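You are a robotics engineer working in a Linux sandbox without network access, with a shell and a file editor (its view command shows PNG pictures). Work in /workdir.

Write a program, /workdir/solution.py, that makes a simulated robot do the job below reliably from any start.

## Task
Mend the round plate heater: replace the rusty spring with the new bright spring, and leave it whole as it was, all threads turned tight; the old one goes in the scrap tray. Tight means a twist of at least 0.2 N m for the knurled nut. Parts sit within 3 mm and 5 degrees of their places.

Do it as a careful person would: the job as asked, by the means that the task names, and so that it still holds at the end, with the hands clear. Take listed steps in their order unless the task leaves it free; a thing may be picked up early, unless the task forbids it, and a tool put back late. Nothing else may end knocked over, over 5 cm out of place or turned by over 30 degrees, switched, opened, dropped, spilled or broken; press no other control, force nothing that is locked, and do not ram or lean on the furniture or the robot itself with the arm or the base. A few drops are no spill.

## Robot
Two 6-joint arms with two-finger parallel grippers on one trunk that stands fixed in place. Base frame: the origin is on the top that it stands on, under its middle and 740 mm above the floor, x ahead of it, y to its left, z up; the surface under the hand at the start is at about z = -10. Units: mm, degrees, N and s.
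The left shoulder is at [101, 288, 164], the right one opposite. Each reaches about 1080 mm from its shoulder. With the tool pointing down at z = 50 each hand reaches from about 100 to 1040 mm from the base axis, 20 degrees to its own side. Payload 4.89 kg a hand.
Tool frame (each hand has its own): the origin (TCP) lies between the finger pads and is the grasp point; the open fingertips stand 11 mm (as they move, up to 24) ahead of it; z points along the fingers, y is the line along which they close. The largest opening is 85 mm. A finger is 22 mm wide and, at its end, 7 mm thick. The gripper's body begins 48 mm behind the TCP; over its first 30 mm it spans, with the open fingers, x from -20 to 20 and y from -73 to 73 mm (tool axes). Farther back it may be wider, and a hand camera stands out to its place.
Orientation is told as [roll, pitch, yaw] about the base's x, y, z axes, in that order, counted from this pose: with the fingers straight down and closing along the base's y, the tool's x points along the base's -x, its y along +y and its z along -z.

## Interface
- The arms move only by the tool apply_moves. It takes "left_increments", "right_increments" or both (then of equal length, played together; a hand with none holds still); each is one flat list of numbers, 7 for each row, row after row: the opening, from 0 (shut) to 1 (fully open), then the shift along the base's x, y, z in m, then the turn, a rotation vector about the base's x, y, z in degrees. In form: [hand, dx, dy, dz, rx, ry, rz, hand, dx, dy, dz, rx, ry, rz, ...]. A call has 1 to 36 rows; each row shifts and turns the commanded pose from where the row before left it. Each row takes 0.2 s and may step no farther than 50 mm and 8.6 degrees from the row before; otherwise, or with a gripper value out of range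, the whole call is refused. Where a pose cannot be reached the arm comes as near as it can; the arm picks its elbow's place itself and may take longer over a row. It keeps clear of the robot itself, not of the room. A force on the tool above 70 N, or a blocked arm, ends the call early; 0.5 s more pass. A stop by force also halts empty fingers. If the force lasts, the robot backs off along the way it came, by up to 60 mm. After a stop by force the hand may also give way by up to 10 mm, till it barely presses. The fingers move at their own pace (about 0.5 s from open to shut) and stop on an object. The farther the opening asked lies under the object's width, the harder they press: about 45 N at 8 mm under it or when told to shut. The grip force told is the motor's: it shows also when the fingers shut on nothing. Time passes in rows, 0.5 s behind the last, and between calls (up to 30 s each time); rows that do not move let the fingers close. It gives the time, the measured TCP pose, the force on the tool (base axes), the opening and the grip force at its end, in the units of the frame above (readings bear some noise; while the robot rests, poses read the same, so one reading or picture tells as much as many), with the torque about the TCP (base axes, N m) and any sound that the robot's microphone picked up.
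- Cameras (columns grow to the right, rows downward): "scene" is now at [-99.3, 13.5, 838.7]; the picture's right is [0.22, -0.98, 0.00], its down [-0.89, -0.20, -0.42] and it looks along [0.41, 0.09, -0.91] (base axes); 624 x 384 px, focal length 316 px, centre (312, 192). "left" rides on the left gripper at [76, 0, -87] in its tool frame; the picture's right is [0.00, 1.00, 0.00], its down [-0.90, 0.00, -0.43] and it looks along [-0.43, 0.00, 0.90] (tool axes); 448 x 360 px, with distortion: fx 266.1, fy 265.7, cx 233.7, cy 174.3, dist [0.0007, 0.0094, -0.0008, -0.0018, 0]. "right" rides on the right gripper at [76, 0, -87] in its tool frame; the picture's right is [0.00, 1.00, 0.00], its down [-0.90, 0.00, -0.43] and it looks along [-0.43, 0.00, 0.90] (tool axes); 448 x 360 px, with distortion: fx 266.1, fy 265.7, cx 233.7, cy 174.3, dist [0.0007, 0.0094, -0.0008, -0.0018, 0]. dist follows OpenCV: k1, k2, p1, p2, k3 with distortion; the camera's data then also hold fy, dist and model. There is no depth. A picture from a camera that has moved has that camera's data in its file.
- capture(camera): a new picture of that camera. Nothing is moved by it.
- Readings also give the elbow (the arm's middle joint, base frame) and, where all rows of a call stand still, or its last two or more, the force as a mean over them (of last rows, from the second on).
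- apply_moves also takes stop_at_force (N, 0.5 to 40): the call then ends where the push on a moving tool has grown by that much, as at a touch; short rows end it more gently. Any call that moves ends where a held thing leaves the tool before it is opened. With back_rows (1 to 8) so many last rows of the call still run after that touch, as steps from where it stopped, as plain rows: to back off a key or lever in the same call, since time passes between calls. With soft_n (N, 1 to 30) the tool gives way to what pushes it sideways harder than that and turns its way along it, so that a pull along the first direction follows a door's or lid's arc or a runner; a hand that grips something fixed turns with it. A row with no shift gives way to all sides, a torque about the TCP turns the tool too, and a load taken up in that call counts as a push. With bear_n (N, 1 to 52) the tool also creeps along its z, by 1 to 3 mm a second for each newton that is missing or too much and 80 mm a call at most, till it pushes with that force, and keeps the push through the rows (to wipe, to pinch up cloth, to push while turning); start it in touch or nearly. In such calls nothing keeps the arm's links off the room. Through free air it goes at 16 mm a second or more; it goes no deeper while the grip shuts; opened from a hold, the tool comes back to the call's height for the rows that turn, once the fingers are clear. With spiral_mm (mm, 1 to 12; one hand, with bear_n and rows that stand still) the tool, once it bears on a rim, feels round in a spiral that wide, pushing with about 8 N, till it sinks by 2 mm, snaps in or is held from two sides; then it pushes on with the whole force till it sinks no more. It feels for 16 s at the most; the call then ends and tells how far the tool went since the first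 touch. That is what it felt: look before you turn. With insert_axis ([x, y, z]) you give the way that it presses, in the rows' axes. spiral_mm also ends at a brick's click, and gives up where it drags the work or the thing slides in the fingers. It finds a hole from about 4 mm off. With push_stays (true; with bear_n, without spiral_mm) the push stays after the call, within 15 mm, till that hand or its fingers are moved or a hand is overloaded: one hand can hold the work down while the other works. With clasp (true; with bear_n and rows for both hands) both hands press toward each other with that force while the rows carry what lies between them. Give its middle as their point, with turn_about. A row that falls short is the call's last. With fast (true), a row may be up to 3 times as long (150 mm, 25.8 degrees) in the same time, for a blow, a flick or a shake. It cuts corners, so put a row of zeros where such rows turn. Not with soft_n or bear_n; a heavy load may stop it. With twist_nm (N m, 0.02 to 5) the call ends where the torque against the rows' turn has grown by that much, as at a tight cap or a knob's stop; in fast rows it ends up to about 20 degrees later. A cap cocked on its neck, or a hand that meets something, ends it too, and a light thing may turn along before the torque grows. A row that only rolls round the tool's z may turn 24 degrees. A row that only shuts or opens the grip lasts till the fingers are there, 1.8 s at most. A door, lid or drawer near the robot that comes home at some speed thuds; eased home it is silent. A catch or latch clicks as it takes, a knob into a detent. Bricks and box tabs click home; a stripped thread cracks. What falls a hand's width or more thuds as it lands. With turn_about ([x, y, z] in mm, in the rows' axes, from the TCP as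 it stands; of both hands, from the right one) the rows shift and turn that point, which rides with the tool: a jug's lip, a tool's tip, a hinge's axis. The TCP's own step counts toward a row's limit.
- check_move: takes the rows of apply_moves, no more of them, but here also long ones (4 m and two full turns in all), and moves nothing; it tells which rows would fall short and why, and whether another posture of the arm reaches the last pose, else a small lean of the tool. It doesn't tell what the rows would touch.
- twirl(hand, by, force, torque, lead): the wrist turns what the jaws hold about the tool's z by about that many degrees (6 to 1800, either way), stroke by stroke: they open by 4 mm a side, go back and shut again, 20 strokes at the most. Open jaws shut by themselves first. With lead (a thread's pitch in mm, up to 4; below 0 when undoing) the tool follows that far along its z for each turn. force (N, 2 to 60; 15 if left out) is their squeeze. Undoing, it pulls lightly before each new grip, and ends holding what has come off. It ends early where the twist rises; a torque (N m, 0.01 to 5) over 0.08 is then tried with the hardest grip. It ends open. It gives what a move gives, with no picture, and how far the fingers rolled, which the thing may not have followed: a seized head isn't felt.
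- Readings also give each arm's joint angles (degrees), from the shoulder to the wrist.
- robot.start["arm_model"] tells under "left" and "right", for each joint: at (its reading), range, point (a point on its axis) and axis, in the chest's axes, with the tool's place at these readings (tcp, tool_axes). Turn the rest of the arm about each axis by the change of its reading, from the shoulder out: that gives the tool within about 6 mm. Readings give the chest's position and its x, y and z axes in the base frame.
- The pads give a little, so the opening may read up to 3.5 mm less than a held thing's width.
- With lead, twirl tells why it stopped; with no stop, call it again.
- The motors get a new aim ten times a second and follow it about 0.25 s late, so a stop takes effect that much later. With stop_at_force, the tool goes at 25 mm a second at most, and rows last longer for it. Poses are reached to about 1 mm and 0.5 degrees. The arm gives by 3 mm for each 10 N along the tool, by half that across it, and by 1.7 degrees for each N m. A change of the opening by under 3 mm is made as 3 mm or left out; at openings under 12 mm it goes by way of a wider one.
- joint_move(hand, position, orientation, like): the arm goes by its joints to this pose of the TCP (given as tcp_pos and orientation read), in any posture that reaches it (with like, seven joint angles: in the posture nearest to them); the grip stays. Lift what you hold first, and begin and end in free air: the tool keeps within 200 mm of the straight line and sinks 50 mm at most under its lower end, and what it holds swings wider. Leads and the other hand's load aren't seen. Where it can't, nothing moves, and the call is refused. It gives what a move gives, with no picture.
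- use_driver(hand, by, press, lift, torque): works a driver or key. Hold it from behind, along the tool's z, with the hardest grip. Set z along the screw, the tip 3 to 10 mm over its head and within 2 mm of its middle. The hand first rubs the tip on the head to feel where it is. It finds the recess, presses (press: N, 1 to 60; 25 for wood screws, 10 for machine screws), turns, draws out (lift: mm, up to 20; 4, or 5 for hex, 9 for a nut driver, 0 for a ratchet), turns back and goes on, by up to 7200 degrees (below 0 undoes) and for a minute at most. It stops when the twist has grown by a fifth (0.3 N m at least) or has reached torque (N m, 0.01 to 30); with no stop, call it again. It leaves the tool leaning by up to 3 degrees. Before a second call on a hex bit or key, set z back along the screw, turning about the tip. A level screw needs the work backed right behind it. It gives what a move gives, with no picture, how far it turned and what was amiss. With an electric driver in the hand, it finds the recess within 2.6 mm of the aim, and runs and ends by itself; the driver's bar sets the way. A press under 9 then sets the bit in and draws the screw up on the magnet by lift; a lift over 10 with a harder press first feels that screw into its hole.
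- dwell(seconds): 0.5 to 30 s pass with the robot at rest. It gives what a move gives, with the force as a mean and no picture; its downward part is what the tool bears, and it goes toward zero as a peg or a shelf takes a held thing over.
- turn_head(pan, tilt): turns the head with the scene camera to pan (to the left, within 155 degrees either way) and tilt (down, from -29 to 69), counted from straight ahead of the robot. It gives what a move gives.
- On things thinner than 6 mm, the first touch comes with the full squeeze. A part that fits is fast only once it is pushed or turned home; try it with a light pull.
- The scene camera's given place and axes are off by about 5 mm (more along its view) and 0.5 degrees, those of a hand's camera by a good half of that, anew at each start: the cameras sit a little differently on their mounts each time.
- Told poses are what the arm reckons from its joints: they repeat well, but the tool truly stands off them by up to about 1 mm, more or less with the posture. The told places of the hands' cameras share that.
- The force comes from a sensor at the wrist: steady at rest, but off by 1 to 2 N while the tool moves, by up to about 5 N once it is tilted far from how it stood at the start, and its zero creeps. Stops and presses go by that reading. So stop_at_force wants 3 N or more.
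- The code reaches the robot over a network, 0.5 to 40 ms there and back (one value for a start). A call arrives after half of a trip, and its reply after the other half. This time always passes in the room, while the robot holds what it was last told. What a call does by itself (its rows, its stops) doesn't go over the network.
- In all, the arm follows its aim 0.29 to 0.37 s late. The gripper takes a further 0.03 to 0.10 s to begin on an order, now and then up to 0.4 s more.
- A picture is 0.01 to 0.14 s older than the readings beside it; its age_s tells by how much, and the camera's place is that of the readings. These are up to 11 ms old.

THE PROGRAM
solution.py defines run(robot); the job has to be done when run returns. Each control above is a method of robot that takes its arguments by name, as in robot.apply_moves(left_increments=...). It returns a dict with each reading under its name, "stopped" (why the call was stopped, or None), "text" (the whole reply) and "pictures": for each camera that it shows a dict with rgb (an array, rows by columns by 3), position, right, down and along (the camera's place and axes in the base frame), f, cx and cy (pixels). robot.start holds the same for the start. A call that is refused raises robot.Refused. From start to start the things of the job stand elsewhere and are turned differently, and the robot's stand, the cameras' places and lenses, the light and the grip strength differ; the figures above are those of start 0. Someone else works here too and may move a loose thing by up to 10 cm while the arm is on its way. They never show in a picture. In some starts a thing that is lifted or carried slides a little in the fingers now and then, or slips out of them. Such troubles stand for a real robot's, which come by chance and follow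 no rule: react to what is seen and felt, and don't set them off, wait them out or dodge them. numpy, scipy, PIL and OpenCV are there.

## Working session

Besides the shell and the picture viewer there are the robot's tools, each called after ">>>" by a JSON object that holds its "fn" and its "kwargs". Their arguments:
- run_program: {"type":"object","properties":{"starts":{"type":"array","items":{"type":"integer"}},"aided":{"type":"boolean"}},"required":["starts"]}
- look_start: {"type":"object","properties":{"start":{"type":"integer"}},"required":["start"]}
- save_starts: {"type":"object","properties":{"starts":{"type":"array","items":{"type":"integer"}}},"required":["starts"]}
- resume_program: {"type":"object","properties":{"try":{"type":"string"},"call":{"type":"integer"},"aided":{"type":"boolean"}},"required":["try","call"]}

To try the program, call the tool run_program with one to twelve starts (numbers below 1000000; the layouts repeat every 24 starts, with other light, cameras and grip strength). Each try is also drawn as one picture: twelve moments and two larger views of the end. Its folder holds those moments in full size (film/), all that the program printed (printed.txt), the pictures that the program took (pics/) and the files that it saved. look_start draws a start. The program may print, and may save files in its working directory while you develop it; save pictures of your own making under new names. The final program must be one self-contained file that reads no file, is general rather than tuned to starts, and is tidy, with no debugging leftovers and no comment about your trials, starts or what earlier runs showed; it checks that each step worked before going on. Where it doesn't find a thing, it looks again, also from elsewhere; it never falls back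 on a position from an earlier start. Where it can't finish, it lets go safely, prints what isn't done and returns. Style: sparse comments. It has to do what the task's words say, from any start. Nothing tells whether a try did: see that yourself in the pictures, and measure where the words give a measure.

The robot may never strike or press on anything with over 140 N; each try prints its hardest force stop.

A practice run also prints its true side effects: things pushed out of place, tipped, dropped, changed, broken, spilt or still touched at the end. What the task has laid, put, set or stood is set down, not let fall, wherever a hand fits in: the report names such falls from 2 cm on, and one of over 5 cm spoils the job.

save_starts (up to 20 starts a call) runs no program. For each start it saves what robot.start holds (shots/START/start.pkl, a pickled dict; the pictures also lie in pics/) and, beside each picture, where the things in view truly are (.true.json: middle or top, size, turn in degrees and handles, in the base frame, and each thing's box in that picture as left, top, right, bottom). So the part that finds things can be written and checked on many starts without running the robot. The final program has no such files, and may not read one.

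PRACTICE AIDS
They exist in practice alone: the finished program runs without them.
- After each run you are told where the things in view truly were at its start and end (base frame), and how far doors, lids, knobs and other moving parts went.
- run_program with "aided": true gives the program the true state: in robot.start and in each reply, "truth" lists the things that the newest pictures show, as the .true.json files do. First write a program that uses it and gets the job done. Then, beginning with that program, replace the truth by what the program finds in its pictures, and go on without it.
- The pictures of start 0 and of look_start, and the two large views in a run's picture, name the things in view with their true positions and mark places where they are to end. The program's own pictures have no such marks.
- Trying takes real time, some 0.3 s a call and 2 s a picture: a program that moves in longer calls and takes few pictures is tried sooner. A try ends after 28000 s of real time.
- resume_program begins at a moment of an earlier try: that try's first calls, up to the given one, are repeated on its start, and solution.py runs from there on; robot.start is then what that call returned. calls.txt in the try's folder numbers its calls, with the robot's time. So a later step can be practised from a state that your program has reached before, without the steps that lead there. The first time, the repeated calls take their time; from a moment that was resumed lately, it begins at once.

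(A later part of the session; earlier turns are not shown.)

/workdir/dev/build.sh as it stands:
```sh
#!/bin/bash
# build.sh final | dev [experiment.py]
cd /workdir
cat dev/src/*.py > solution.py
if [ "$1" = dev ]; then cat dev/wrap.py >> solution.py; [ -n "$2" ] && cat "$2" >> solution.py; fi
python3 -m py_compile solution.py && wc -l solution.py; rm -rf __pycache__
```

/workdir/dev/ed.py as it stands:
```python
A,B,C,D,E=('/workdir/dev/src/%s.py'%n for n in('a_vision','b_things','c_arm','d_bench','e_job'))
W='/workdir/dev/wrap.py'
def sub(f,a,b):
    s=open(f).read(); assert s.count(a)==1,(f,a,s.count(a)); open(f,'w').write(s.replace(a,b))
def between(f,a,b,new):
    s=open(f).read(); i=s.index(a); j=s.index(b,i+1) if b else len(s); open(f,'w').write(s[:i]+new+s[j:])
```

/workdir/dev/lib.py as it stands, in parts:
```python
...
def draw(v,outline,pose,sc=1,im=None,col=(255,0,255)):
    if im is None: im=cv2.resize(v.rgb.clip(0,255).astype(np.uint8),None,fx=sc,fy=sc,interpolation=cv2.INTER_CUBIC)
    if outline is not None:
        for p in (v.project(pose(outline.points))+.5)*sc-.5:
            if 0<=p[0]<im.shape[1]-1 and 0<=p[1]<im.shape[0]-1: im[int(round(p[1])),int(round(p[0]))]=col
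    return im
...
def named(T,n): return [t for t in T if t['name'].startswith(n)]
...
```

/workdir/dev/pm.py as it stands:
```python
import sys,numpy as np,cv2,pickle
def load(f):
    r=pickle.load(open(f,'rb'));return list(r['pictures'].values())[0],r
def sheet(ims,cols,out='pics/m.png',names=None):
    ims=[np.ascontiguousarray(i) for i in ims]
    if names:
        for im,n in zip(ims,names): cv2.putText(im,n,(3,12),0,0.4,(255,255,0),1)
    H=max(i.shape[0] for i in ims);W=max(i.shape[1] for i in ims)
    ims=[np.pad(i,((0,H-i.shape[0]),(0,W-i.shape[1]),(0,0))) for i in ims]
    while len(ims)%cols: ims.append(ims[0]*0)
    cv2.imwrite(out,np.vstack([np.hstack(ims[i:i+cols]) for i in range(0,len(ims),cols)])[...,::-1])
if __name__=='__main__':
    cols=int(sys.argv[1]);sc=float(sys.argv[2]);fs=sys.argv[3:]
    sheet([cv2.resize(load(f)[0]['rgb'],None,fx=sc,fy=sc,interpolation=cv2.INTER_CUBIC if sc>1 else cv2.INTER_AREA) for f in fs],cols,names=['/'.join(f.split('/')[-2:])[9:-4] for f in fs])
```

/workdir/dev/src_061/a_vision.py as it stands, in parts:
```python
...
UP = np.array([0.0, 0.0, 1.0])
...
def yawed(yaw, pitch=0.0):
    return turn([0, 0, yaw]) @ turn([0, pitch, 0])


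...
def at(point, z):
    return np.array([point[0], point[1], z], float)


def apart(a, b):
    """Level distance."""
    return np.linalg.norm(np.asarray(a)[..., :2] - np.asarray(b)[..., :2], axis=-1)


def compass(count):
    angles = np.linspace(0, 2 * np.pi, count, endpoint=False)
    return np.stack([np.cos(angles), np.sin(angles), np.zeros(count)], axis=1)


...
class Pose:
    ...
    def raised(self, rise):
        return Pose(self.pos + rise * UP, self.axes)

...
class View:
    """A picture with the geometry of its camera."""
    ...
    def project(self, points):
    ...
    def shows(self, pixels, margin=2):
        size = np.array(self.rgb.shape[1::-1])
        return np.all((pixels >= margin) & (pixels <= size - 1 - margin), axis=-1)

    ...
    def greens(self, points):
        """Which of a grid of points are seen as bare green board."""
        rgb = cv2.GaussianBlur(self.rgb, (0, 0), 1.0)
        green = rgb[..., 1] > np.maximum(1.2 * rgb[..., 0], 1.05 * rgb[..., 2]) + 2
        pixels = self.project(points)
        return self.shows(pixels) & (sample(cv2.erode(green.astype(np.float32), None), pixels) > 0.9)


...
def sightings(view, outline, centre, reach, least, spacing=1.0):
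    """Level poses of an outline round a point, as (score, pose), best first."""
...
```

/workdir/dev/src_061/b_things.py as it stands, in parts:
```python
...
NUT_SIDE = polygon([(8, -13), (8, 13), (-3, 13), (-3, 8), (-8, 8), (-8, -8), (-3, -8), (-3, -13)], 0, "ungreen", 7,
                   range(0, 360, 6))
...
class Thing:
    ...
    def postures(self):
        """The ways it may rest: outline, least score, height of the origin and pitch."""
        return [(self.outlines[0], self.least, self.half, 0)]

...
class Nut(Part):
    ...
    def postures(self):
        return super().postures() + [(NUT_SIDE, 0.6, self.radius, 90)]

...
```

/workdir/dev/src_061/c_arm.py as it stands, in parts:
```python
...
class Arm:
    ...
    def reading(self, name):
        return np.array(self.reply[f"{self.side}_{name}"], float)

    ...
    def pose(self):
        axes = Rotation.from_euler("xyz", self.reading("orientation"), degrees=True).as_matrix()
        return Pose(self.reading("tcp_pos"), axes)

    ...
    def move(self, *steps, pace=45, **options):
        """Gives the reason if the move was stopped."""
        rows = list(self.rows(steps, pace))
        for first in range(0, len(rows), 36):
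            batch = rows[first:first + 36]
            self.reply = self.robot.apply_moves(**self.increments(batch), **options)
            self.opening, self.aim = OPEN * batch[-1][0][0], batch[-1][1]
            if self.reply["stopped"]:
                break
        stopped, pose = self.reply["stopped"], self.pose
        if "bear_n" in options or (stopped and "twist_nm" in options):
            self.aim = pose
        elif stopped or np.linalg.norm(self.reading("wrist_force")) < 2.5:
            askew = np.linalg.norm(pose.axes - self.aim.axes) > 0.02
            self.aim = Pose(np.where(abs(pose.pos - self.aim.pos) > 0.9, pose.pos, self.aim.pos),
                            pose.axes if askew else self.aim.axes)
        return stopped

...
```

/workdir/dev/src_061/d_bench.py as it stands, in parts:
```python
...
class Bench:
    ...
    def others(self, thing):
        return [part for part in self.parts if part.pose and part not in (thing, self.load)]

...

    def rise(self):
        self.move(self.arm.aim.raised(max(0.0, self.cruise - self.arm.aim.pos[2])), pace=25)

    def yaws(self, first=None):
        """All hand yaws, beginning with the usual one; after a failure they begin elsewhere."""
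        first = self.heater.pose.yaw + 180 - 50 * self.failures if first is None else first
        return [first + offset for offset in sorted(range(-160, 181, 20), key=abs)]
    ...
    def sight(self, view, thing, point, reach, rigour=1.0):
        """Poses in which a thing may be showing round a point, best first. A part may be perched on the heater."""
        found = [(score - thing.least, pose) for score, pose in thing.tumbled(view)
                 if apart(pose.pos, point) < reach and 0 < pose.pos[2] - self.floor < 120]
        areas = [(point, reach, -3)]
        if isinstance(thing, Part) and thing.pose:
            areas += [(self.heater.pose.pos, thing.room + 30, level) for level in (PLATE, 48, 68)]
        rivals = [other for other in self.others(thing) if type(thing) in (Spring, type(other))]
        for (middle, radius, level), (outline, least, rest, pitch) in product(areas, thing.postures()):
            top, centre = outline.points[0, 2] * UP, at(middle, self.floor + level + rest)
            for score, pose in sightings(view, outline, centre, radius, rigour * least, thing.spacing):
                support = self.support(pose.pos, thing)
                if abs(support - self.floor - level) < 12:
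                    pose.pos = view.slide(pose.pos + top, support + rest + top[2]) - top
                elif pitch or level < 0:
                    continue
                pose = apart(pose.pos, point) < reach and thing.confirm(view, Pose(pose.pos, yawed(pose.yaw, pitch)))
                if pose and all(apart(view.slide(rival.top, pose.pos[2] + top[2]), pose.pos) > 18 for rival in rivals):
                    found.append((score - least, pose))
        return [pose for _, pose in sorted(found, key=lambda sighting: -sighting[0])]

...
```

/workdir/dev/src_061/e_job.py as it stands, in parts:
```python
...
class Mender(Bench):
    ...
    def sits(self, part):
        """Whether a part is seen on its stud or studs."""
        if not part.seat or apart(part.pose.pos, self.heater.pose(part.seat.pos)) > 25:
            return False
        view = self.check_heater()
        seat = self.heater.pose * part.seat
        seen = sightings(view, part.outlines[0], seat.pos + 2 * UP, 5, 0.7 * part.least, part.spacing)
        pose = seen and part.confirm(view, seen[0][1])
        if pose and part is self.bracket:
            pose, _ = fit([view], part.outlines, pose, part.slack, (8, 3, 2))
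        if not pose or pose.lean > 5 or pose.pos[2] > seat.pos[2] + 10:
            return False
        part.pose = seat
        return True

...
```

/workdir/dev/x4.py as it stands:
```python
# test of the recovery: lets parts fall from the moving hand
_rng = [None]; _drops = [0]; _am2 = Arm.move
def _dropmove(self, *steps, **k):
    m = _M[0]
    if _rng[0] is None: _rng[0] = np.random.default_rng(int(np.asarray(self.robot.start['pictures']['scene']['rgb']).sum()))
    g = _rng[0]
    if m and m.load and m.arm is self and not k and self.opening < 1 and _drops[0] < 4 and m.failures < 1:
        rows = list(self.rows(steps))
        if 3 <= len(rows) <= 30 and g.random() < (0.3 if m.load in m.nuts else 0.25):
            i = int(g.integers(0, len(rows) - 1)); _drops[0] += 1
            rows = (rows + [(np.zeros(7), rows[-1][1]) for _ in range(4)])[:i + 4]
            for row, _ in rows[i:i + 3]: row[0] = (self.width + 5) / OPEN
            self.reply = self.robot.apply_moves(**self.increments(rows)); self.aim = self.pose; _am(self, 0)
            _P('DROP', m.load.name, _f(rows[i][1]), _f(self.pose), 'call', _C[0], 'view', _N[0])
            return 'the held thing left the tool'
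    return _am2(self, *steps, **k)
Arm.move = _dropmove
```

```bash
cd /workdir; cat dev/src/a_vision.py; cat dev/lib.py | head -60
```

```text
"""Replaces the rusty spring of the round plate heater. Lengths are in mm, angles in degrees."""
from contextlib import suppress
from itertools import combinations, product

import cv2
import numpy as np
from scipy import ndimage
from scipy.optimize import least_squares
from scipy.spatial.transform import Rotation

UP = np.array([0.0, 0.0, 1.0])


class Trouble(Exception):
    """A step that cannot be finished."""


# Geometry

def turn(vector):
    """Rotation matrix of a rotation vector."""
    return cv2.Rodrigues(np.radians(np.asarray(vector, float)))[0]


def yawed(yaw, pitch=0.0):
    return turn([0, 0, yaw]) @ turn([0, pitch, 0])


def heading(vector):
    return float(np.degrees(np.arctan2(vector[1], vector[0])))


def wrap(angle):
    return (angle + 180) % 360 - 180


def at(point, z):
    return np.array([point[0], point[1], z], float)


def apart(a, b):
    """Level distance."""
    return np.linalg.norm(np.asarray(a)[..., :2] - np.asarray(b)[..., :2], axis=-1)


def compass(count):
    angles = np.linspace(0, 2 * np.pi, count, endpoint=False)
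    return np.stack([np.cos(angles), np.sin(angles), np.zeros(count)], axis=1)


def lattice(half_x, half_y, spacing):
    x, y = np.meshgrid(*(spacing * np.arange(-(half // spacing), half // spacing + 1) for half in (half_x, half_y)))
    return np.dstack([x, y, np.zeros_like(x)])


class Pose:
    def __init__(self, pos, axes=None):
        self.pos = np.array(pos, float)
        self.axes = np.eye(3) if axes is None else axes

    def __call__(self, points):
        return np.asarray(points) @ self.axes.T + self.pos

    def __mul__(self, other):
        return Pose(self(other.pos), self.axes @ other.axes)

    def inverse(self):
        return Pose(-self.pos @ self.axes, self.axes.T)

    def nudged(self, step):
        return Pose(self.pos + step[:3], turn(step[3:6]) @ self.axes)

    def raised(self, rise):
        return Pose(self.pos + rise * UP, self.axes)

    def third_nearest(self, yaw):
        """The same pose of a three-fold thing, with the yaw that is nearest to the given one."""
        return Pose(self.pos, self.axes @ yawed(120 * round((yaw - self.yaw) / 120)))

    @property
    def yaw(self):
        return wrap(heading(self.axes[:, 1]) - 90)

    @property
    def lean(self):
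        return float(np.degrees(np.arccos(min(1.0, abs(self.axes[2, 2])))))


# Vision

def sample(image, pixels):
    """Image values at a two-dimensional array of pixels."""
    return cv2.remap(image, pixels.astype(np.float32), None, cv2.INTER_LINEAR, borderMode=cv2.BORDER_REPLICATE)


class View:
    """A picture with the geometry of its camera."""

    def __init__(self, picture, mount=None):
        axes = np.stack([picture["right"], picture["down"], picture["along"]], axis=1)
        self.told = Pose(picture["position"], Rotation.from_matrix(axes).as_matrix())
        self.camera = self.told if mount is None else self.told * mount
        self.focal = np.array([picture["f"], picture.get("fy", picture["f"])])
        self.centre = np.array([picture["cx"], picture["cy"]])
        self.dist = np.array(picture.get("dist", np.zeros(5)), float)
        self.rgb = cv2.GaussianBlur(np.asarray(picture["rgb"], np.float32), (0, 0), 0.6)
        red, green, blue = cv2.split(self.rgb)
        self.layers = {
            "any": np.dstack([(red + green + blue) / 3, 1.5 * (red - green), (red + green) / 2 - blue]),
            "blue": blue - (red + 2 * green) / 3,
            "yellow": (red + green) / 2 - blue,
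            "green": green - red,
            "ungreen": red - green,
        }
        self.blues = np.uint8(self.layers["blue"] > 0.07 * (red + green + blue) + 3)

    def project(self, points):
        local = (np.asarray(points, float) - self.camera.pos) @ self.camera.axes
        depth = np.maximum(local[..., 2], 1.0)
        x, y = np.clip(local[..., 0] / depth, -2, 2), np.clip(local[..., 1] / depth, -2, 2)
        k1, k2, p1, p2, k3 = self.dist
        r2 = x * x + y * y
        gain = 1 + r2 * (k1 + r2 * (k2 + r2 * k3))
        u = x * gain + 2 * p1 * x * y + p2 * (r2 + 2 * x * x)
        v = y * gain + p1 * (r2 + 2 * y * y) + 2 * p2 * x * y
        return np.stack([u, v], axis=-1) * self.focal + self.centre

    def slide(self, point, z):
        """The point at the height z that lies on the same line of sight."""
        ray = point - self.camera.pos
        return self.camera.pos + ray * (z - self.camera.pos[2]) / ray[2]

    def shows(self, pixels, margin=2):
        size = np.array(self.rgb.shape[1::-1])
        return np.all((pixels >= margin) & (pixels <= size - 1 - margin), axis=-1)

    def rustiness(self, points):
        red, green, blue = np.median(sample(self.rgb, self.project(points)[None])[0], axis=0)
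        return (red - green - abs(green - blue) / 2) / (red + green + blue + 1)

    def blue_triangles(self, corners):
        """Yields the poses that put three corners on those of a blue patch."""
        lens = np.vstack([np.c_[np.diag(self.focal), self.centre], UP])
        for patch in cv2.findContours(self.blues, cv2.RETR_EXTERNAL, cv2.CHAIN_APPROX_SIMPLE)[0]:
            if cv2.contourArea(patch) > 1000:
                tips = max(map(np.float32, combinations(cv2.convexHull(patch, clockwise=True), 3)), key=cv2.contourArea)
                for spin, shift in zip(*cv2.solveP3P(corners, tips, lens, self.dist, cv2.SOLVEPNP_AP3P)[1:]):
                    yield self.camera * Pose(shift.ravel(), cv2.Rodrigues(spin)[0])

    def greens(self, points):
        """Which of a grid of points are seen as bare green board."""
        rgb = cv2.GaussianBlur(self.rgb, (0, 0), 1.0)
        green = rgb[..., 1] > np.maximum(1.2 * rgb[..., 0], 1.05 * rgb[..., 2]) + 2
        pixels = self.project(points)
        return self.shows(pixels) & (sample(cv2.erode(green.astype(np.float32), None), pixels) > 0.9)


class Outline:
    """Edge points of a level face, their outward normals, the layer they show in and the wall's depth below."""

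    def __init__(self, points, normals, layer="any", wall=0.0, yaws=(0,)):
        self.points, self.normals = np.array(points, float), np.array(normals, float)
        self.layer, self.wall, self.yaws = layer, wall, yaws

    def tripled(self, offset):
        thirds = [yawed(yaw).T for yaw in (0, 120, 240)]
        return Outline(np.vstack([(self.points + offset) @ third for third in thirds]),
                       np.vstack([self.normals @ third for third in thirds]), self.layer, self.wall, range(0, 120, 3))

    def correlate(self, field, values, yaw, spacing):
        """Matches complex values at the points with a complex field, everywhere in it."""
        cells = np.round(self.points @ yawed(yaw).T / spacing).astype(int)[:, :2]
        size = abs(cells).max()
        stencil = np.zeros((2 * size + 1, 2 * size + 1), complex)
        np.add.at(stencil, (cells[:, 1] + size, cells[:, 0] + size), values / len(cells))
        return sum(cv2.filter2D(np.float32(part(field)), -1, np.float32(part(stencil))) for part in (np.real, np.imag))

    def scores(self, view, pixels, spacing):
        """Yields for each yaw how well the edges match, on a level grid that shows at the given pixels."""
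        down, across = np.gradient(np.atleast_3d(sample(view.layers[self.layer], pixels)), axis=(0, 1))
        noise = 3.0 * np.linalg.norm(np.gradient(pixels, axis=0), axis=2) + 1e-3
        power = 2 if self.layer == "any" else 1  # a doubled angle makes light and dark edges alike
        slope = -across - 1j * down
        field = np.sum(slope ** power, axis=2) / (np.sum(abs(slope) ** 2, axis=2) + noise ** 2) ** (power / 2)
        field *= view.shows(pixels)
        for yaw in self.yaws:
            yield self.correlate(field, (self.normals @ yawed(yaw).T @ (1, 1j, 0)) ** power, yaw, spacing)


class Coils(Outline):
    """The stripes on the upper side of a spring that lies along x."""

    def __init__(self):
        super().__init__(lattice(13.5, 5.5, 0.5).reshape(-1, 3) + 6 * UP, [], yaws=range(0, 180, 6))

    def scores(self, view, pixels, spacing):
        grey = sample(view.rgb, pixels).mean(axis=2)
        detail = (grey - cv2.GaussianBlur(grey, (0, 0), 2 / spacing)) * view.shows(pixels)
        detail /= np.hypot(detail, 6)
        wave = np.exp(2j * np.pi * self.points @ (1, 0.12, 0) / 6.2)
        for yaw in self.yaws:
            yield np.hypot(*(self.correlate(detail, wave * phase, yaw, spacing) for phase in (1, 1j)))


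def ring(radius, hole=0.0, z=0.0, layer="any", count=40):
    rim, bore = compass(count), compass(count // 2 if hole else 0)
    return Outline(np.vstack([rim * radius, bore * hole]) + z * UP, np.vstack([rim, -bore]), layer)


def polygon(corners, z, layer, count, yaws=(0,)):
    """The corners run anticlockwise."""
    corners = np.array([at(corner, z) for corner in corners])
    sides = np.roll(corners, -1, axis=0) - corners
    normals = np.cross(sides, UP) / np.linalg.norm(sides, axis=1, keepdims=True)
    return Outline(np.vstack([corners + share * sides for share in np.linspace(0.12, 0.88, count)]),
                   np.tile(normals, (count, 1)), layer, yaws=yaws)


def rectangle(half, z, layer, count, yaw_step):
    return polygon(np.array([(1, 1), (-1, 1), (-1, -1), (1, -1)]) * half, z, layer, count, range(0, 180, yaw_step))


def three_arms(z):
    """The bracket's blue plate."""
    edge = [((x, side * (16.5 - 0.102 * x), 0), (0.1, side * 0.995, 0))
            for side in (-1, 1) for x in np.linspace(24, 50, 7)]
    for x, radius, ways in ((52, 11.2, compass(24)[np.r_[-5:6]]), (52, -3.75, compass(12)), (0, 24, compass(36)[5:8])):
        edge += [(way * abs(radius) + (x, 0, 0), way * np.sign(radius)) for way in ways]
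    return Outline(*zip(*edge), "blue", wall=6.0).tripled(z * UP)


def sightings(view, outline, centre, reach, least, spacing=1.0):
    """Level poses of an outline round a point, as (score, pose), best first."""
    size = int(apart(outline.points, (0, 0)).max() / spacing) + 2
    grid = centre + lattice(reach + size * spacing, reach + size * spacing, spacing)
    pixels = view.project(grid + outline.points[0, 2] * UP)
    best, yaws = 0.0, 0
    for yaw, score in zip(outline.yaws, outline.scores(view, pixels, spacing)):
        best, yaws = np.maximum(best, score), np.where(score > best, yaw, yaws)
    best *= apart(grid, centre) <= reach
    peaks = (best > least) & (best == ndimage.maximum_filter(best, 2 * size))
    found = [(score, Pose(pos, yawed(yaw))) for score, pos, yaw in zip(best[peaks], grid[peaks], yaws[peaks])]
    return sorted(found, key=lambda sighting: -sighting[0])


class Edges:
    """The picture edges that lie within reach (pixels) of an outline."""

    def __init__(self, view, outline, pose, reach):
        facing = np.sum((pose.inverse()(view.camera.pos) - outline.points) * outline.normals, axis=1) > 0
        points = outline.points - np.outer(facing * outline.wall, UP)
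        pixels = view.project(pose(points))
        along = view.project(pose(points + 0.2 * np.cross(UP, outline.normals))) - pixels
        across = along[:, ::-1] * (-1, 1) / (np.linalg.norm(along, axis=1, keepdims=True) + 1e-9)
        steps = np.arange(-reach - 1, reach + 1.01, 0.25)
        profile = sample(view.layers[outline.layer], pixels[:, None] + steps[:, None] * across[:, None])
        drop = profile[:, :-8] - profile[:, 8:]
        drop = np.linalg.norm(drop, axis=2) if drop.ndim == 3 else drop
        drop = ndimage.gaussian_filter1d(drop, 1.0, axis=1, mode="nearest")
        best, strength = drop.argmax(axis=1), drop.max(axis=1)
        good = view.shows(pixels, reach + 2) & (best > 0) & (best < drop.shape[1] - 1) & (strength > 3)
        self.view, self.points, self.across = view, points[good], across[good]
        self.pixels = (pixels + steps[4:-4][best, None] * across)[good]
        self.weights = np.minimum(1, strength[good] / 15)

    def misses(self, pose):
        return np.sum((self.view.project(pose(self.points)) - self.pixels) * self.across, axis=1)


def fit(views, outlines, pose, slack, reaches=(4, 2.5, 2)):
    """Fits a pose to edges; slack is how far each of its six values may stray. Gives it with the share of edges met."""
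    scales = np.diag(np.array(slack, float))[np.nonzero(slack)]

    def misses(values):
        return np.concatenate([edges.misses(pose.nudged(values @ scales)) for edges in found])

    values = np.zeros(len(scales))
    for reach in reaches:
        fitted = pose.nudged(values @ scales)
        found = [Edges(view, outline, fitted, reach) for view, outline in product(views, outlines)]
        weights = np.concatenate([edges.weights for edges in found])
        values = least_squares(lambda trial: np.append(misses(trial) * weights, trial / 2), values,
                               loss="cauchy", f_scale=reach / 4, max_nfev=15).x
    total = len(views) * sum(len(outline.points) for outline in outlines)
    return pose.nudged(values @ scales), np.sum(abs(misses(values)) < 1.0) / total
import sys,glob,pickle,json,os,time
sys.path.insert(0,'/workdir/dev')
from pm import load,sheet
for _f in sorted(glob.glob('/workdir/dev/src/*.py')): exec(compile(open(_f).read(),_f,'exec'))
np.set_printoptions(suppress=True,precision=2,linewidth=200)
def draw(v,outline,pose,sc=1,im=None,col=(255,0,255)):
    if im is None: im=cv2.resize(v.rgb.clip(0,255).astype(np.uint8),None,fx=sc,fy=sc,interpolation=cv2.INTER_CUBIC)
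    if outline is not None:
        for p in (v.project(pose(outline.points))+.5)*sc-.5:
            if 0<=p[0]<im.shape[1]-1 and 0<=p[1]<im.shape[0]-1: im[int(round(p[1])),int(round(p[0]))]=col
    return im
def T0(s): return json.load(open(f'/workdir/shots/{s}/pics/000_scene.true.json'))['things']
def named(T,n): return [t for t in T if t['name'].startswith(n)]
cal9=pickle.load(open('/workdir/dev/cal9.pkl','rb'))
def V9(s,n,rows=200):
    x=cal9[s][0];p,r=load(glob.glob(f'/workdir/runs/009_start{s}/{n}_*')[0]);v=View(p,Pose(x[:3],turn(x[3:])),rows);v.r=r;return v
def H9(s): return Pose(cal9[s][1]-[0,0,82],cal9[s][2])
def rep(S,c):
    hit=[x for x in S if apart(x[1].pos,c)<15];miss=[x for x in S if apart(x[1].pos,c)>=15]
    return ('%.2f e%.1f'%(hit[0][0],apart(hit[0][1].pos,c)) if hit else 'none')+'/%.2f'%(miss[0][0] if miss else 0)
```

```bash
cd /workdir; cat > dev/t57.py <<'EOF'
exec(open('/workdir/dev/lib.py').read())
def LV(run,n):
    d=pickle.load(open(f'/workdir/runs/{run}/v{n:03d}.pkl','rb')); pic=next(iter(d['pictures'].values()))
    return View(pic, d['mount'] and Pose(*d['mount'])), d
ims=[]
for n in (51,52,54,55,167,168):
    v,d=LV('062_start8013',n); floor=d['board'][0][2]
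    t=min(named(d['truth'],'knurl'),key=lambda t:apart(t['centre'],(354,-118))); c=np.array(t['centre'])
    S=sightings(v,NUT_SIDE,at(c,floor+10),20,.2); R=sightings(v,Nut.outlines[0],at(c,floor+5),20,.2)
    p=S[0][1]
    print(n,c,t['yaw'],t['tilt'],'side %.2f'%S[0][0],p.pos,p.yaw,'green',v.greens(at(p.pos,floor+13)+24*compass(24)[None]).mean(),'top',R and '%.2f'%R[0][0], [np.round(x[0]) for x in d['parts'][:3]])
    im=draw(v,NUT_SIDE,p,3); u=(v.project(c)*3).astype(int); im=np.pad(im,((200,200),(200,200),(0,0))); ims.append(im[u[1]+20:u[1]+380,u[0]+20:u[0]+380])
cv2.imwrite('/tmp/o.png',np.vstack([np.hstack(ims[:3]),np.hstack(ims[3:])])[...,::-1])
EOF
python3 dev/t57.py
```

```text
51 [ 356. -122.   17.] -63.0 90 side 0.64 [ 352.  -125.    14.7] 24.0 green 1.0 top 0.40 [array([ 354., -118.,   18.]), array([ 429., -104.,   13.]), array([467., 133.,  13.])]
52 [ 356. -122.   17.] -63.0 90 side 0.52 [ 354.  -123.    14.7] 30.0 green 1.0 top 0.39 [array([ 354., -118.,   18.]), array([ 429., -104.,   13.]), array([467., 133.,  13.])]
54 [ 356. -122.   17.] -63.0 90 side 0.57 [ 352.  -122.    14.7] 30.0 green 1.0 top 0.39 [array([ 354., -118.,   18.]), array([ 429., -104.,   13.]), array([467., 133.,  13.])]
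55 [ 356. -122.   17.] -63.0 90 side 0.57 [ 354.  -123.    14.7] 30.0 green 1.0 top 0.41 [array([ 354., -118.,   18.]), array([ 429., -104.,   13.]), array([467., 133.,  13.])]
167 [ 355. -119.   17.] -61.0 90 side 0.57 [ 350.  -120.    14.7] 36.0 green 1.0 top 0.38 [array([ 354., -118.,   14.]), array([ 429., -104.,   13.]), array([467., 133.,  13.])]
168 [ 355. -119.   17.] -61.0 90 side 0.61 [ 352.  -120.    14.7] 30.0 green 1.0 top 0.47 [array([ 354., -118.,   14.]), array([ 429., -104.,   13.]), array([467., 133.,  13.])]
```

View /tmp/o.png

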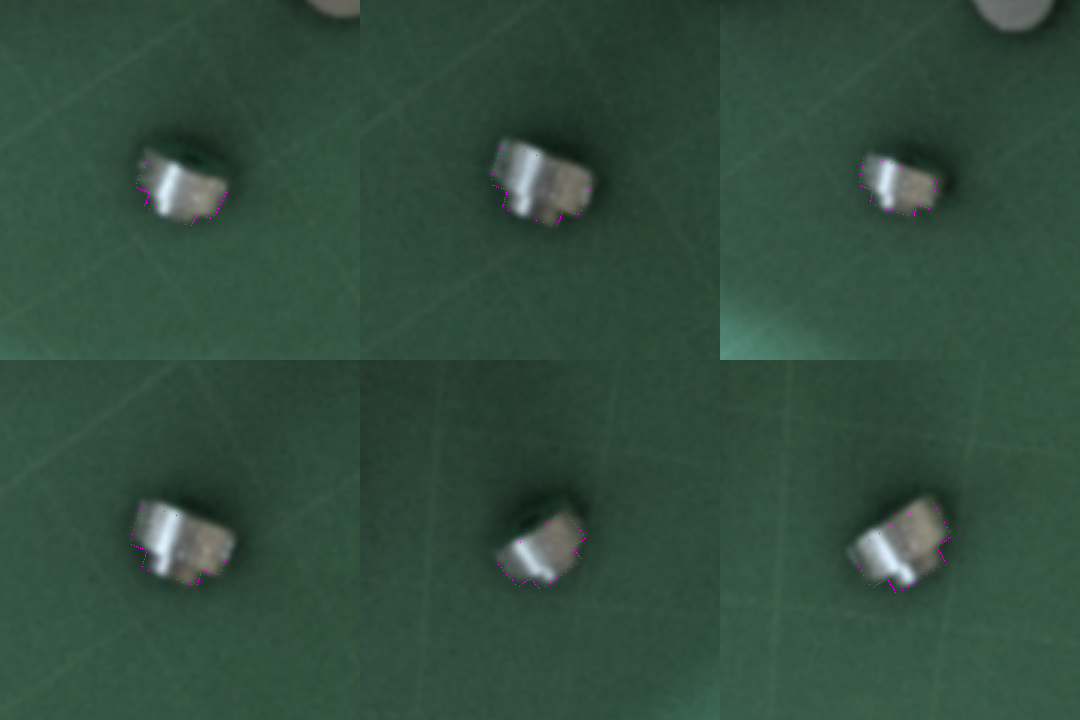

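```bash
cd /workdir; cat > dev/t58.py <<'EOF'
exec(open('/workdir/dev/lib.py').read())
from multiprocessing import Pool
def job(f):
    try: d=pickle.load(open(f,'rb'))
    except Exception: return []
    if not isinstance(d,dict) or not d.get('truth') or not d.get('board') or 'scene' in d['pictures'] or not d.get('mount'): return []
    v=View(next(iter(d['pictures'].values())), Pose(*d['mount'])); floor=d['board'][0][2]; out=[]; hand=Pose(*d['hand'])
    for t in d['truth']:
        if 'centre' not in t or not t['name'].startswith(('knurl','bright','rusty')): continue
        c=np.array(t['centre'])
        if c[2]>floor+22 or not v.shows(v.project(c),25): continue
        close=apart(hand((-50,0,0)),c)<12 and hand.pos[2]<floor+160
        kind=t['name'][:5]+('-lying' if 45<(t.get('tilt') or 0)<135 else '-up')+('' if c[2]>floor+6 else '-low')
        if kind=='knurl-up' and not close and hash(f)%5: continue
        S=sightings(v,NUT_SIDE,at(c,floor+10),14,.1); R=sightings(v,Nut.outlines[0],at(c,floor+5),14,.1)
        if S: out.append((kind,close,S[0][0],R[0][0] if R else 0,v.greens(at(S[0][1].pos,floor+13)+24*compass(24)[None]).mean(),f))
    return out
fs=[f for r in sorted(glob.glob('/workdir/runs/0[3-6]*')) if os.path.exists(r+'/log.txt') and 'DROP' in open(r+'/log.txt').read() for f in sorted(glob.glob(r+'/v*.pkl'))]
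print(len(fs))
with Pool(2) as p: res=[x for o in p.map(job,fs,20) for x in o]
pickle.dump(res,open('/tmp/side.pkl','wb'))
for k in sorted({(x[0],bool(x[1])) for x in res}):
    a=np.array([x[2:5] for x in res if (x[0],x[1])==k]); g=a[a[:,2]>.75]
    if len(g): print(k,len(a),len(g),'side',np.percentile(g[:,0],[0,5,25,50,95,100]),'top',np.percentile(g[:,1],[0,5,50,100]),'top-side',np.percentile(g[:,1]-g[:,0],[0,2,98,100]))
EOF
timeout 560 python3 dev/t58.py
```

```text
2359
('brigh-lying', False) 7 4 side [0.53 0.54 0.55 0.57 0.6  0.6 ] top [0.37 0.37 0.39 0.42] top-side [-0.2  -0.2  -0.15 -0.15]
('brigh-lying', True) 6 4 side [0.51 0.52 0.54 0.55 0.58 0.58] top [0.32 0.32 0.36 0.37] top-side [-0.26 -0.26 -0.15 -0.15]
('brigh-up', False) 244 168 side [0.37 0.41 0.47 0.54 0.62 0.66] top [0.27 0.36 0.5  0.71] top-side [-0.32 -0.28  0.12  0.19]
('brigh-up', True) 78 51 side [0.46 0.46 0.48 0.5  0.59 0.64] top [0.48 0.53 0.6  0.67] top-side [-0.06 -0.04  0.15  0.16]
('knurl-lying', False) 146 99 side [0.51 0.57 0.64 0.67 0.73 0.76] top [0.32 0.34 0.39 0.6 ] top-side [-0.39 -0.38 -0.08 -0.07]
('knurl-lying', True) 35 35 side [0.52 0.52 0.56 0.58 0.73 0.76] top [0.29 0.3  0.36 0.48] top-side [-0.37 -0.35 -0.12 -0.12]
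('knurl-up', False) 380 288 side [0.46 0.58 0.6  0.61 0.65 0.67] top [0.68 0.94 0.97 0.99] top-side [0.05 0.21 0.4  0.51]
('knurl-up', True) 111 109 side [0.49 0.53 0.55 0.58 0.61 0.63] top [0.87 0.89 0.92 0.96] top-side [0.28 0.29 0.42 0.42]
('rusty-lying', False) 28 2 side [0.64 0.64 0.64 0.65 0.65 0.65] top [0.36 0.37 0.39 0.42] top-side [-0.29 -0.29 -0.22 -0.22]
('rusty-lying', True) 7 1 side [0.67 0.67 0.67 0.67 0.67 0.67] top [0.36 0.36 0.36 0.36] top-side [-0.3 -0.3 -0.3 -0.3]
```

```bash
cd /workdir; cat > dev/t59.py <<'EOF'
import glob,re,numpy as np,collections
R=collections.defaultdict(list)
for f in glob.glob('runs/0[3-6]*/log.txt'):
    name=None
    for l in open(f):
        m=re.match(r'\s*> sits (.*)',l)
        if m: name=m[1].strip(); sc=None
        elif name and '. sightings' in l and sc is None: sc=float(re.search(r'\[\[([\d.]+)',l)[1])
        elif name and '< sits' in l:
            if sc: R[name].append((sc,f))
            name=None
for k,v in R.items(): v.sort(); print(k,len(v),np.percentile([x[0] for x in v],[1,5,50]),[(s,f[5:-8]) for s,f in v[:6]])
EOF
python3 dev/t59.py
```

```text
knurled nut 296 [0.769 0.81  0.93 ] [(0.52, '062_start8013'), (0.74, '062_start8061'), (0.75, '061_start8064'), (0.77, '030_start3002'), (0.77, '030_start3021'), (0.77, '061_start8064')]
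bracket 100 [0.6599 0.68   0.74  ] [(0.65, '037_start5011'), (0.66, '030_start3006'), (0.68, '030_start3003'), (0.68, '030_start3010'), (0.68, '042_start3026'), (0.68, '042_start3030')]
rusty spring 50 [0.8749 0.89   0.92  ] [(0.87, '030_start3010'), (0.88, '042_start3033'), (0.89, '030_start3010'), (0.89, '037_start5000'), (0.89, '037_start5002'), (0.89, '037_start5009')]
new spring 46 [0.7245 0.7425 0.805 ] [(0.72, '042_start3033'), (0.73, '030_start3023'), (0.74, '061_start8091'), (0.75, '037_start5001'), (0.75, '042_start3038'), (0.76, '037_start5002')]
```

```bash
cd /workdir/dev; python3 - <<'EOF'
from ed import *
sub(D,'''    def rise(self):
        self.move(self.arm.aim.raised(max(0.0, self.cruise - self.arm.aim.pos[2])), pace=25)
''','''    def rise(self):
        """Goes up to the cruising height; a leaning hand that the arm cannot take there rights itself on the way."""
        self.move(self.arm.aim.raised(max(0.0, self.cruise - self.arm.aim.pos[2])), pace=25)
        if self.arm.pose.pos[2] < self.cruise - 10:
            self.move(Pose(at(self.arm.aim.pos, self.cruise), yawed(self.arm.aim.yaw)), pace=25)
''')
sub(C,'''        stopped, pose = self.reply["stopped"], self.pose
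        if "bear_n" in options or (stopped and "twist_nm" in options):
            self.aim = pose
        elif stopped or np.linalg.norm(self.reading("wrist_force")) < 2.5:
            askew = np.linalg.norm(pose.axes - self.aim.axes) > 0.02
            self.aim = Pose(np.where(abs(pose.pos - self.aim.pos) > 0.9, pose.pos, self.aim.pos),
                            pose.axes if askew else self.aim.axes)
''','''        stopped, pose = self.reply["stopped"], self.pose
        miss, skew = abs(pose.pos - self.aim.pos), np.linalg.norm(pose.axes - self.aim.axes)
        fell_short = miss.max() > 10 or skew > 0.15
        if fell_short or "bear_n" in options or (stopped and "twist_nm" in options):
            self.aim = pose
        elif stopped or np.linalg.norm(self.reading("wrist_force")) < 2.5:
            self.aim = Pose(np.where(miss > 0.9, pose.pos, self.aim.pos), pose.axes if skew > 0.02 else self.aim.axes)
''')
sub(D,'''        rivals = [other for other in self.others(thing) if type(thing) in (Spring, type(other))]
        for (middle, radius, level), (outline, least, rest, pitch) in product(areas, thing.postures()):
''','''        for (middle, radius, level), (outline, least, rest, pitch) in product(areas, thing.postures()):
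            rivals = [other for other in self.others(thing) if pitch or type(thing) in (Spring, type(other))]
''')
sub(B,'(NUT_SIDE, 0.6, self.radius, 90)','(NUT_SIDE, 0.5, self.radius, 90)')
sub(E,'seat.pos + 2 * UP, 5, 0.7 * part.least','seat.pos + 2 * UP, 5, 0.9 * part.least')
EOF
cd ..; dev/build.sh dev dev/x4.py; awk 'length>120' dev/src/*.py
```

```text
1354 solution.py
```

>>> {"fn": "run_program", "kwargs": {"starts": [8028,8013,8002,8015,8033,8044], "aided": true}}

```text
start 8028: the program ran to its end; ended at 933 s after 544 calls; force stops 0; side effects: none; picture: runs/064_start8028/film.png
truly, at the start (base frame, mm): round plate heater middle [395.0, 5.0, 41.0], turned -45.0 degrees; bright spring middle [152.0, -22.0, 1.0], turned 80.0 degrees; spring bracket middle [382.0, -8.0, 80.0], turned -45.0 degrees; knurled nut middle [355.0, -36.0, 75.0], turned -45.0 degrees; knurled nut middle [442.0, -12.0, 75.0], turned -45.0 degrees; knurled nut middle [378.0, 51.0, 75.0], turned -45.0 degrees; scrap tray top [220.0, -186.0, 5.0], turned -98.0 degrees; leaflet middle [636.0, -43.0, 125.0], turned -97.0 degrees; scrap tray middle [220.0, -186.0, 14.0], turned -98.0 degrees; green project board middle [345.0, -12.0, 4.0], turned -98.0 degrees
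truly, at the end (base frame, mm): round plate heater middle [394.0, 6.0, 41.0], turned -46.0 degrees; bright spring middle [440.0, -11.0, 45.0], turned -46.0 degrees; bright spring middle [378.0, 53.0, 45.0], turned -46.0 degrees; spring bracket middle [381.0, -6.0, 80.0], turned -46.0 degrees; knurled nut middle [353.0, -34.0, 75.0], turned 121.0 degrees; knurled nut middle [440.0, -11.0, 75.0], turned -132.0 degrees; knurled nut middle [377.0, 53.0, 75.0], turned 152.0 degrees; rusty spring middle [220.0, -187.0, 21.0], turned -45.0 degrees; scrap tray top [220.0, -186.0, 5.0], turned -98.0 degrees
real 1523 s, 544 calls, 64 pictures, 10 refusals

start 8013: the program ran to its end; ended at 1047 s after 2619 calls; force stops 0; side effects: none; picture: runs/064_start8013/film.png
truly, at the start (base frame, mm): round plate heater middle [404.0, 19.0, 45.0], turned -123.0 degrees; bright spring middle [243.0, 94.0, 21.0], turned 171.0 degrees; bright spring middle [396.0, -30.0, 49.0], turned -123.0 degrees; bright spring middle [446.0, 45.0, 49.0], turned -123.0 degrees; spring bracket middle [388.0, 29.0, 84.0], turned -123.0 degrees; knurled nut middle [356.0, 51.0, 79.0], turned -123.0 degrees; knurled nut middle [396.0, -30.0, 79.0], turned -123.0 degrees; knurled nut middle [446.0, 45.0, 79.0], turned -123.0 degrees; scrap tray top [166.0, -38.0, 8.0], turned 115.0 degrees; leaflet middle [620.0, -113.0, 129.0], turned -98.0 degrees; green project board middle [346.0, -31.0, 7.0], turned -99.0 degrees
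truly, at the end (base frame, mm): round plate heater middle [404.0, 19.0, 45.0], turned -123.0 degrees; spring bracket middle [389.0, 29.0, 84.0], turned -123.0 degrees; knurled nut middle [408.0, 16.0, 111.0], turned 74.0 degrees; knurled nut middle [429.0, -104.0, 13.0], turned 79.0 degrees; knurled nut middle [467.0, 133.0, 13.0], turned 90.0 degrees; rusty spring middle [161.0, -38.0, 24.0], turned -122.0 degrees; scrap tray top [166.0, -38.0, 8.0], turned 115.0 degrees
Stopped because the knurled nut was not found. Not done: screw nut 1 tight; screw nut 2 tight; screw nut 3 tight.
real 1804 s, 2615 calls, 163 pictures, 1909 refusals

start 8002: the program ran to its end; ended at 1290 s after 1523 calls; force stops 0; side effects: none; picture: runs/064_start8002/film.png
truly, at the start (base frame, mm): round plate heater middle [289.0, 42.0, 47.0], turned -72.0 degrees; bright spring middle [170.0, 154.0, 24.0], turned 35.0 degrees; spring bracket middle [272.0, 36.0, 87.0], turned -72.0 degrees; knurled nut middle [235.0, 24.0, 82.0], turned -72.0 degrees; knurled nut middle [323.0, 5.0, 82.0], turned -72.0 degrees; knurled nut middle [295.0, 91.0, 82.0], turned -72.0 degrees; scrap tray top [162.0, -122.0, 12.0], turned -101.0 degrees; leaflet middle [586.0, 10.0, 131.0], turned -99.0 degrees; green project board middle [296.0, 46.0, 10.0], turned -101.0 degrees
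truly, at the end (base frame, mm): round plate heater middle [288.0, 43.0, 47.0], turned -72.0 degrees; bright spring middle [322.0, 7.0, 52.0], turned -72.0 degrees; bright spring middle [294.0, 93.0, 52.0], turned -72.0 degrees; spring bracket middle [272.0, 37.0, 87.0], turned -72.0 degrees; knurled nut middle [234.0, 26.0, 82.0], turned -165.0 degrees; knurled nut middle [322.0, 7.0, 82.0], turned -70.0 degrees; knurled nut middle [294.0, 93.0, 82.0], turned -127.0 degrees; rusty spring middle [160.0, -124.0, 28.0], turned -78.0 degrees; scrap tray top [162.0, -122.0, 12.0], turned -101.0 degrees
real 2065 s, 1523 calls, 134 pictures, 738 refusals

start 8015: the program ran to its end; ended at 994 s after 551 calls; force stops 0; side effects: none; picture: runs/064_start8015/film.png
truly, at the start (base frame, mm): round plate heater middle [364.0, 42.0, 44.0], turned -103.0 degrees; bright spring middle [202.0, 67.0, 20.0], turned 4.0 degrees; bright spring middle [395.0, 81.0, 48.0], turned -103.0 degrees; spring bracket middle [346.0, 46.0, 83.0], turned -103.0 degrees; knurled nut middle [308.0, 55.0, 78.0], turned -103.0 degrees; knurled nut middle [374.0, -6.0, 78.0], turned -103.0 degrees; knurled nut middle [395.0, 81.0, 78.0], turned -103.0 degrees; scrap tray top [165.0, -85.0, 8.0], turned 122.0 degrees; leaflet middle [626.0, -8.0, 128.0], turned -96.0 degrees; green project board middle [325.0, -2.0, 7.0], turned -97.0 degrees
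truly, at the end (base frame, mm): round plate heater middle [363.0, 43.0, 44.0], turned -103.0 degrees; bright spring middle [373.0, -5.0, 48.0], turned -103.0 degrees; bright spring middle [394.0, 82.0, 48.0], turned -103.0 degrees; spring bracket middle [345.0, 48.0, 83.0], turned -103.0 degrees; knurled nut middle [308.0, 56.0, 78.0], turned -138.0 degrees; knurled nut middle [373.0, -5.0, 78.0], turned -82.0 degrees; knurled nut middle [394.0, 82.0, 78.0], turned 93.0 degrees; rusty spring middle [165.0, -85.0, 24.0], turned -103.0 degrees; scrap tray top [165.0, -85.0, 8.0], turned 122.0 degrees
real 1604 s, 551 calls, 65 pictures, 0 refusals

start 8033: the program ran to its end; ended at 854 s after 487 calls; force stops 0; side effects: none; picture: runs/064_start8033/film.png
truly, at the start (base frame, mm): round plate heater middle [332.0, 83.0, 40.0], turned -111.0 degrees; bright spring middle [172.0, 38.0, 16.0], turned -11.0 degrees; bright spring middle [336.0, 34.0, 44.0], turned -111.0 degrees; bright spring middle [368.0, 118.0, 44.0], turned -111.0 degrees; spring bracket middle [315.0, 90.0, 79.0], turned -111.0 degrees; knurled nut middle [279.0, 104.0, 74.0], turned -111.0 degrees; knurled nut middle [336.0, 34.0, 74.0], turned -111.0 degrees; knurled nut middle [368.0, 118.0, 74.0], turned -111.0 degrees; scrap tray top [169.0, -120.0, 4.0], turned -22.0 degrees; leaflet middle [622.0, -6.0, 124.0], turned -78.0 degrees; green project board middle [310.0, -9.0, 3.0], turned -81.0 degrees
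truly, at the end (base frame, mm): round plate heater middle [330.0, 84.0, 40.0], turned -111.0 degrees; bright spring middle [333.0, 35.0, 44.0], turned -111.0 degrees; bright spring middle [366.0, 118.0, 44.0], turned -111.0 degrees; spring bracket middle [314.0, 90.0, 79.0], turned -111.0 degrees; knurled nut middle [277.0, 105.0, 74.0], turned 96.0 degrees; knurled nut middle [333.0, 35.0, 74.0], turned -16.0 degrees; knurled nut middle [366.0, 119.0, 74.0], turned 45.0 degrees; rusty spring middle [169.0, -119.0, 20.0], turned -124.0 degrees; scrap tray top [169.0, -120.0, 4.0], turned -22.0 degrees; box of coloured card middle [134.0, -877.0, 30.0], turned -169.0 degrees
real 1529 s, 487 calls, 55 pictures, 0 refusals

start 8044: the program ran to its end; ended at 658 s after 3791 calls; force stops 0; side effects: none; picture: runs/064_start8044/film.png
truly, at the start (base frame, mm): round plate heater middle [376.0, -74.0, 46.0], turned -51.0 degrees; bright spring middle [207.0, 9.0, 23.0], turned -65.0 degrees; bright spring middle [421.0, -96.0, 51.0], turned -51.0 degrees; bright spring middle [365.0, -26.0, 51.0], turned -51.0 degrees; spring bracket middle [362.0, -85.0, 86.0], turned -51.0 degrees; knurled nut middle [332.0, -110.0, 81.0], turned -51.0 degrees; knurled nut middle [421.0, -96.0, 81.0], turned -51.0 degrees; knurled nut middle [365.0, -26.0, 81.0], turned -51.0 degrees; scrap tray top [180.0, -148.0, 11.0], turned 113.0 degrees; leaflet middle [636.0, -61.0, 130.0], turned -79.0 degrees; green project board middle [338.0, -75.0, 9.0], turned -80.0 degrees; scrap tray middle [180.0, -148.0, 19.0], turned 113.0 degrees
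truly, at the end (base frame, mm): round plate heater middle [376.0, -74.0, 46.0], turned -51.0 degrees; bright spring middle [332.0, -109.0, 51.0], turned -27.0 degrees; bright spring middle [421.0, -96.0, 51.0], turned -51.0 degrees; bright spring middle [364.0, -26.0, 51.0], turned -51.0 degrees; spring bracket middle [330.0, -187.0, 40.0], turned -44.0 degrees; knurled nut middle [254.0, -27.0, 15.0], turned 122.0 degrees; knurled nut middle [471.0, -160.0, 15.0], turned 149.0 degrees; knurled nut middle [317.0, 33.0, 15.0], turned 133.0 degrees; rusty spring middle [180.0, -148.0, 27.0], turned -90.0 degrees; scrap tray top [180.0, -148.0, 11.0], turned 113.0 degrees; box of coloured card middle [141.0, -930.0, 37.0], turned -170.0 degrees
Stopped because there is no place for the bracket. Not done: put back the bracket; screw nut 1 tight; screw nut 2 tight; screw nut 3 tight.
real 1805 s, 3791 calls, 48 pictures, 3461 refusals
```

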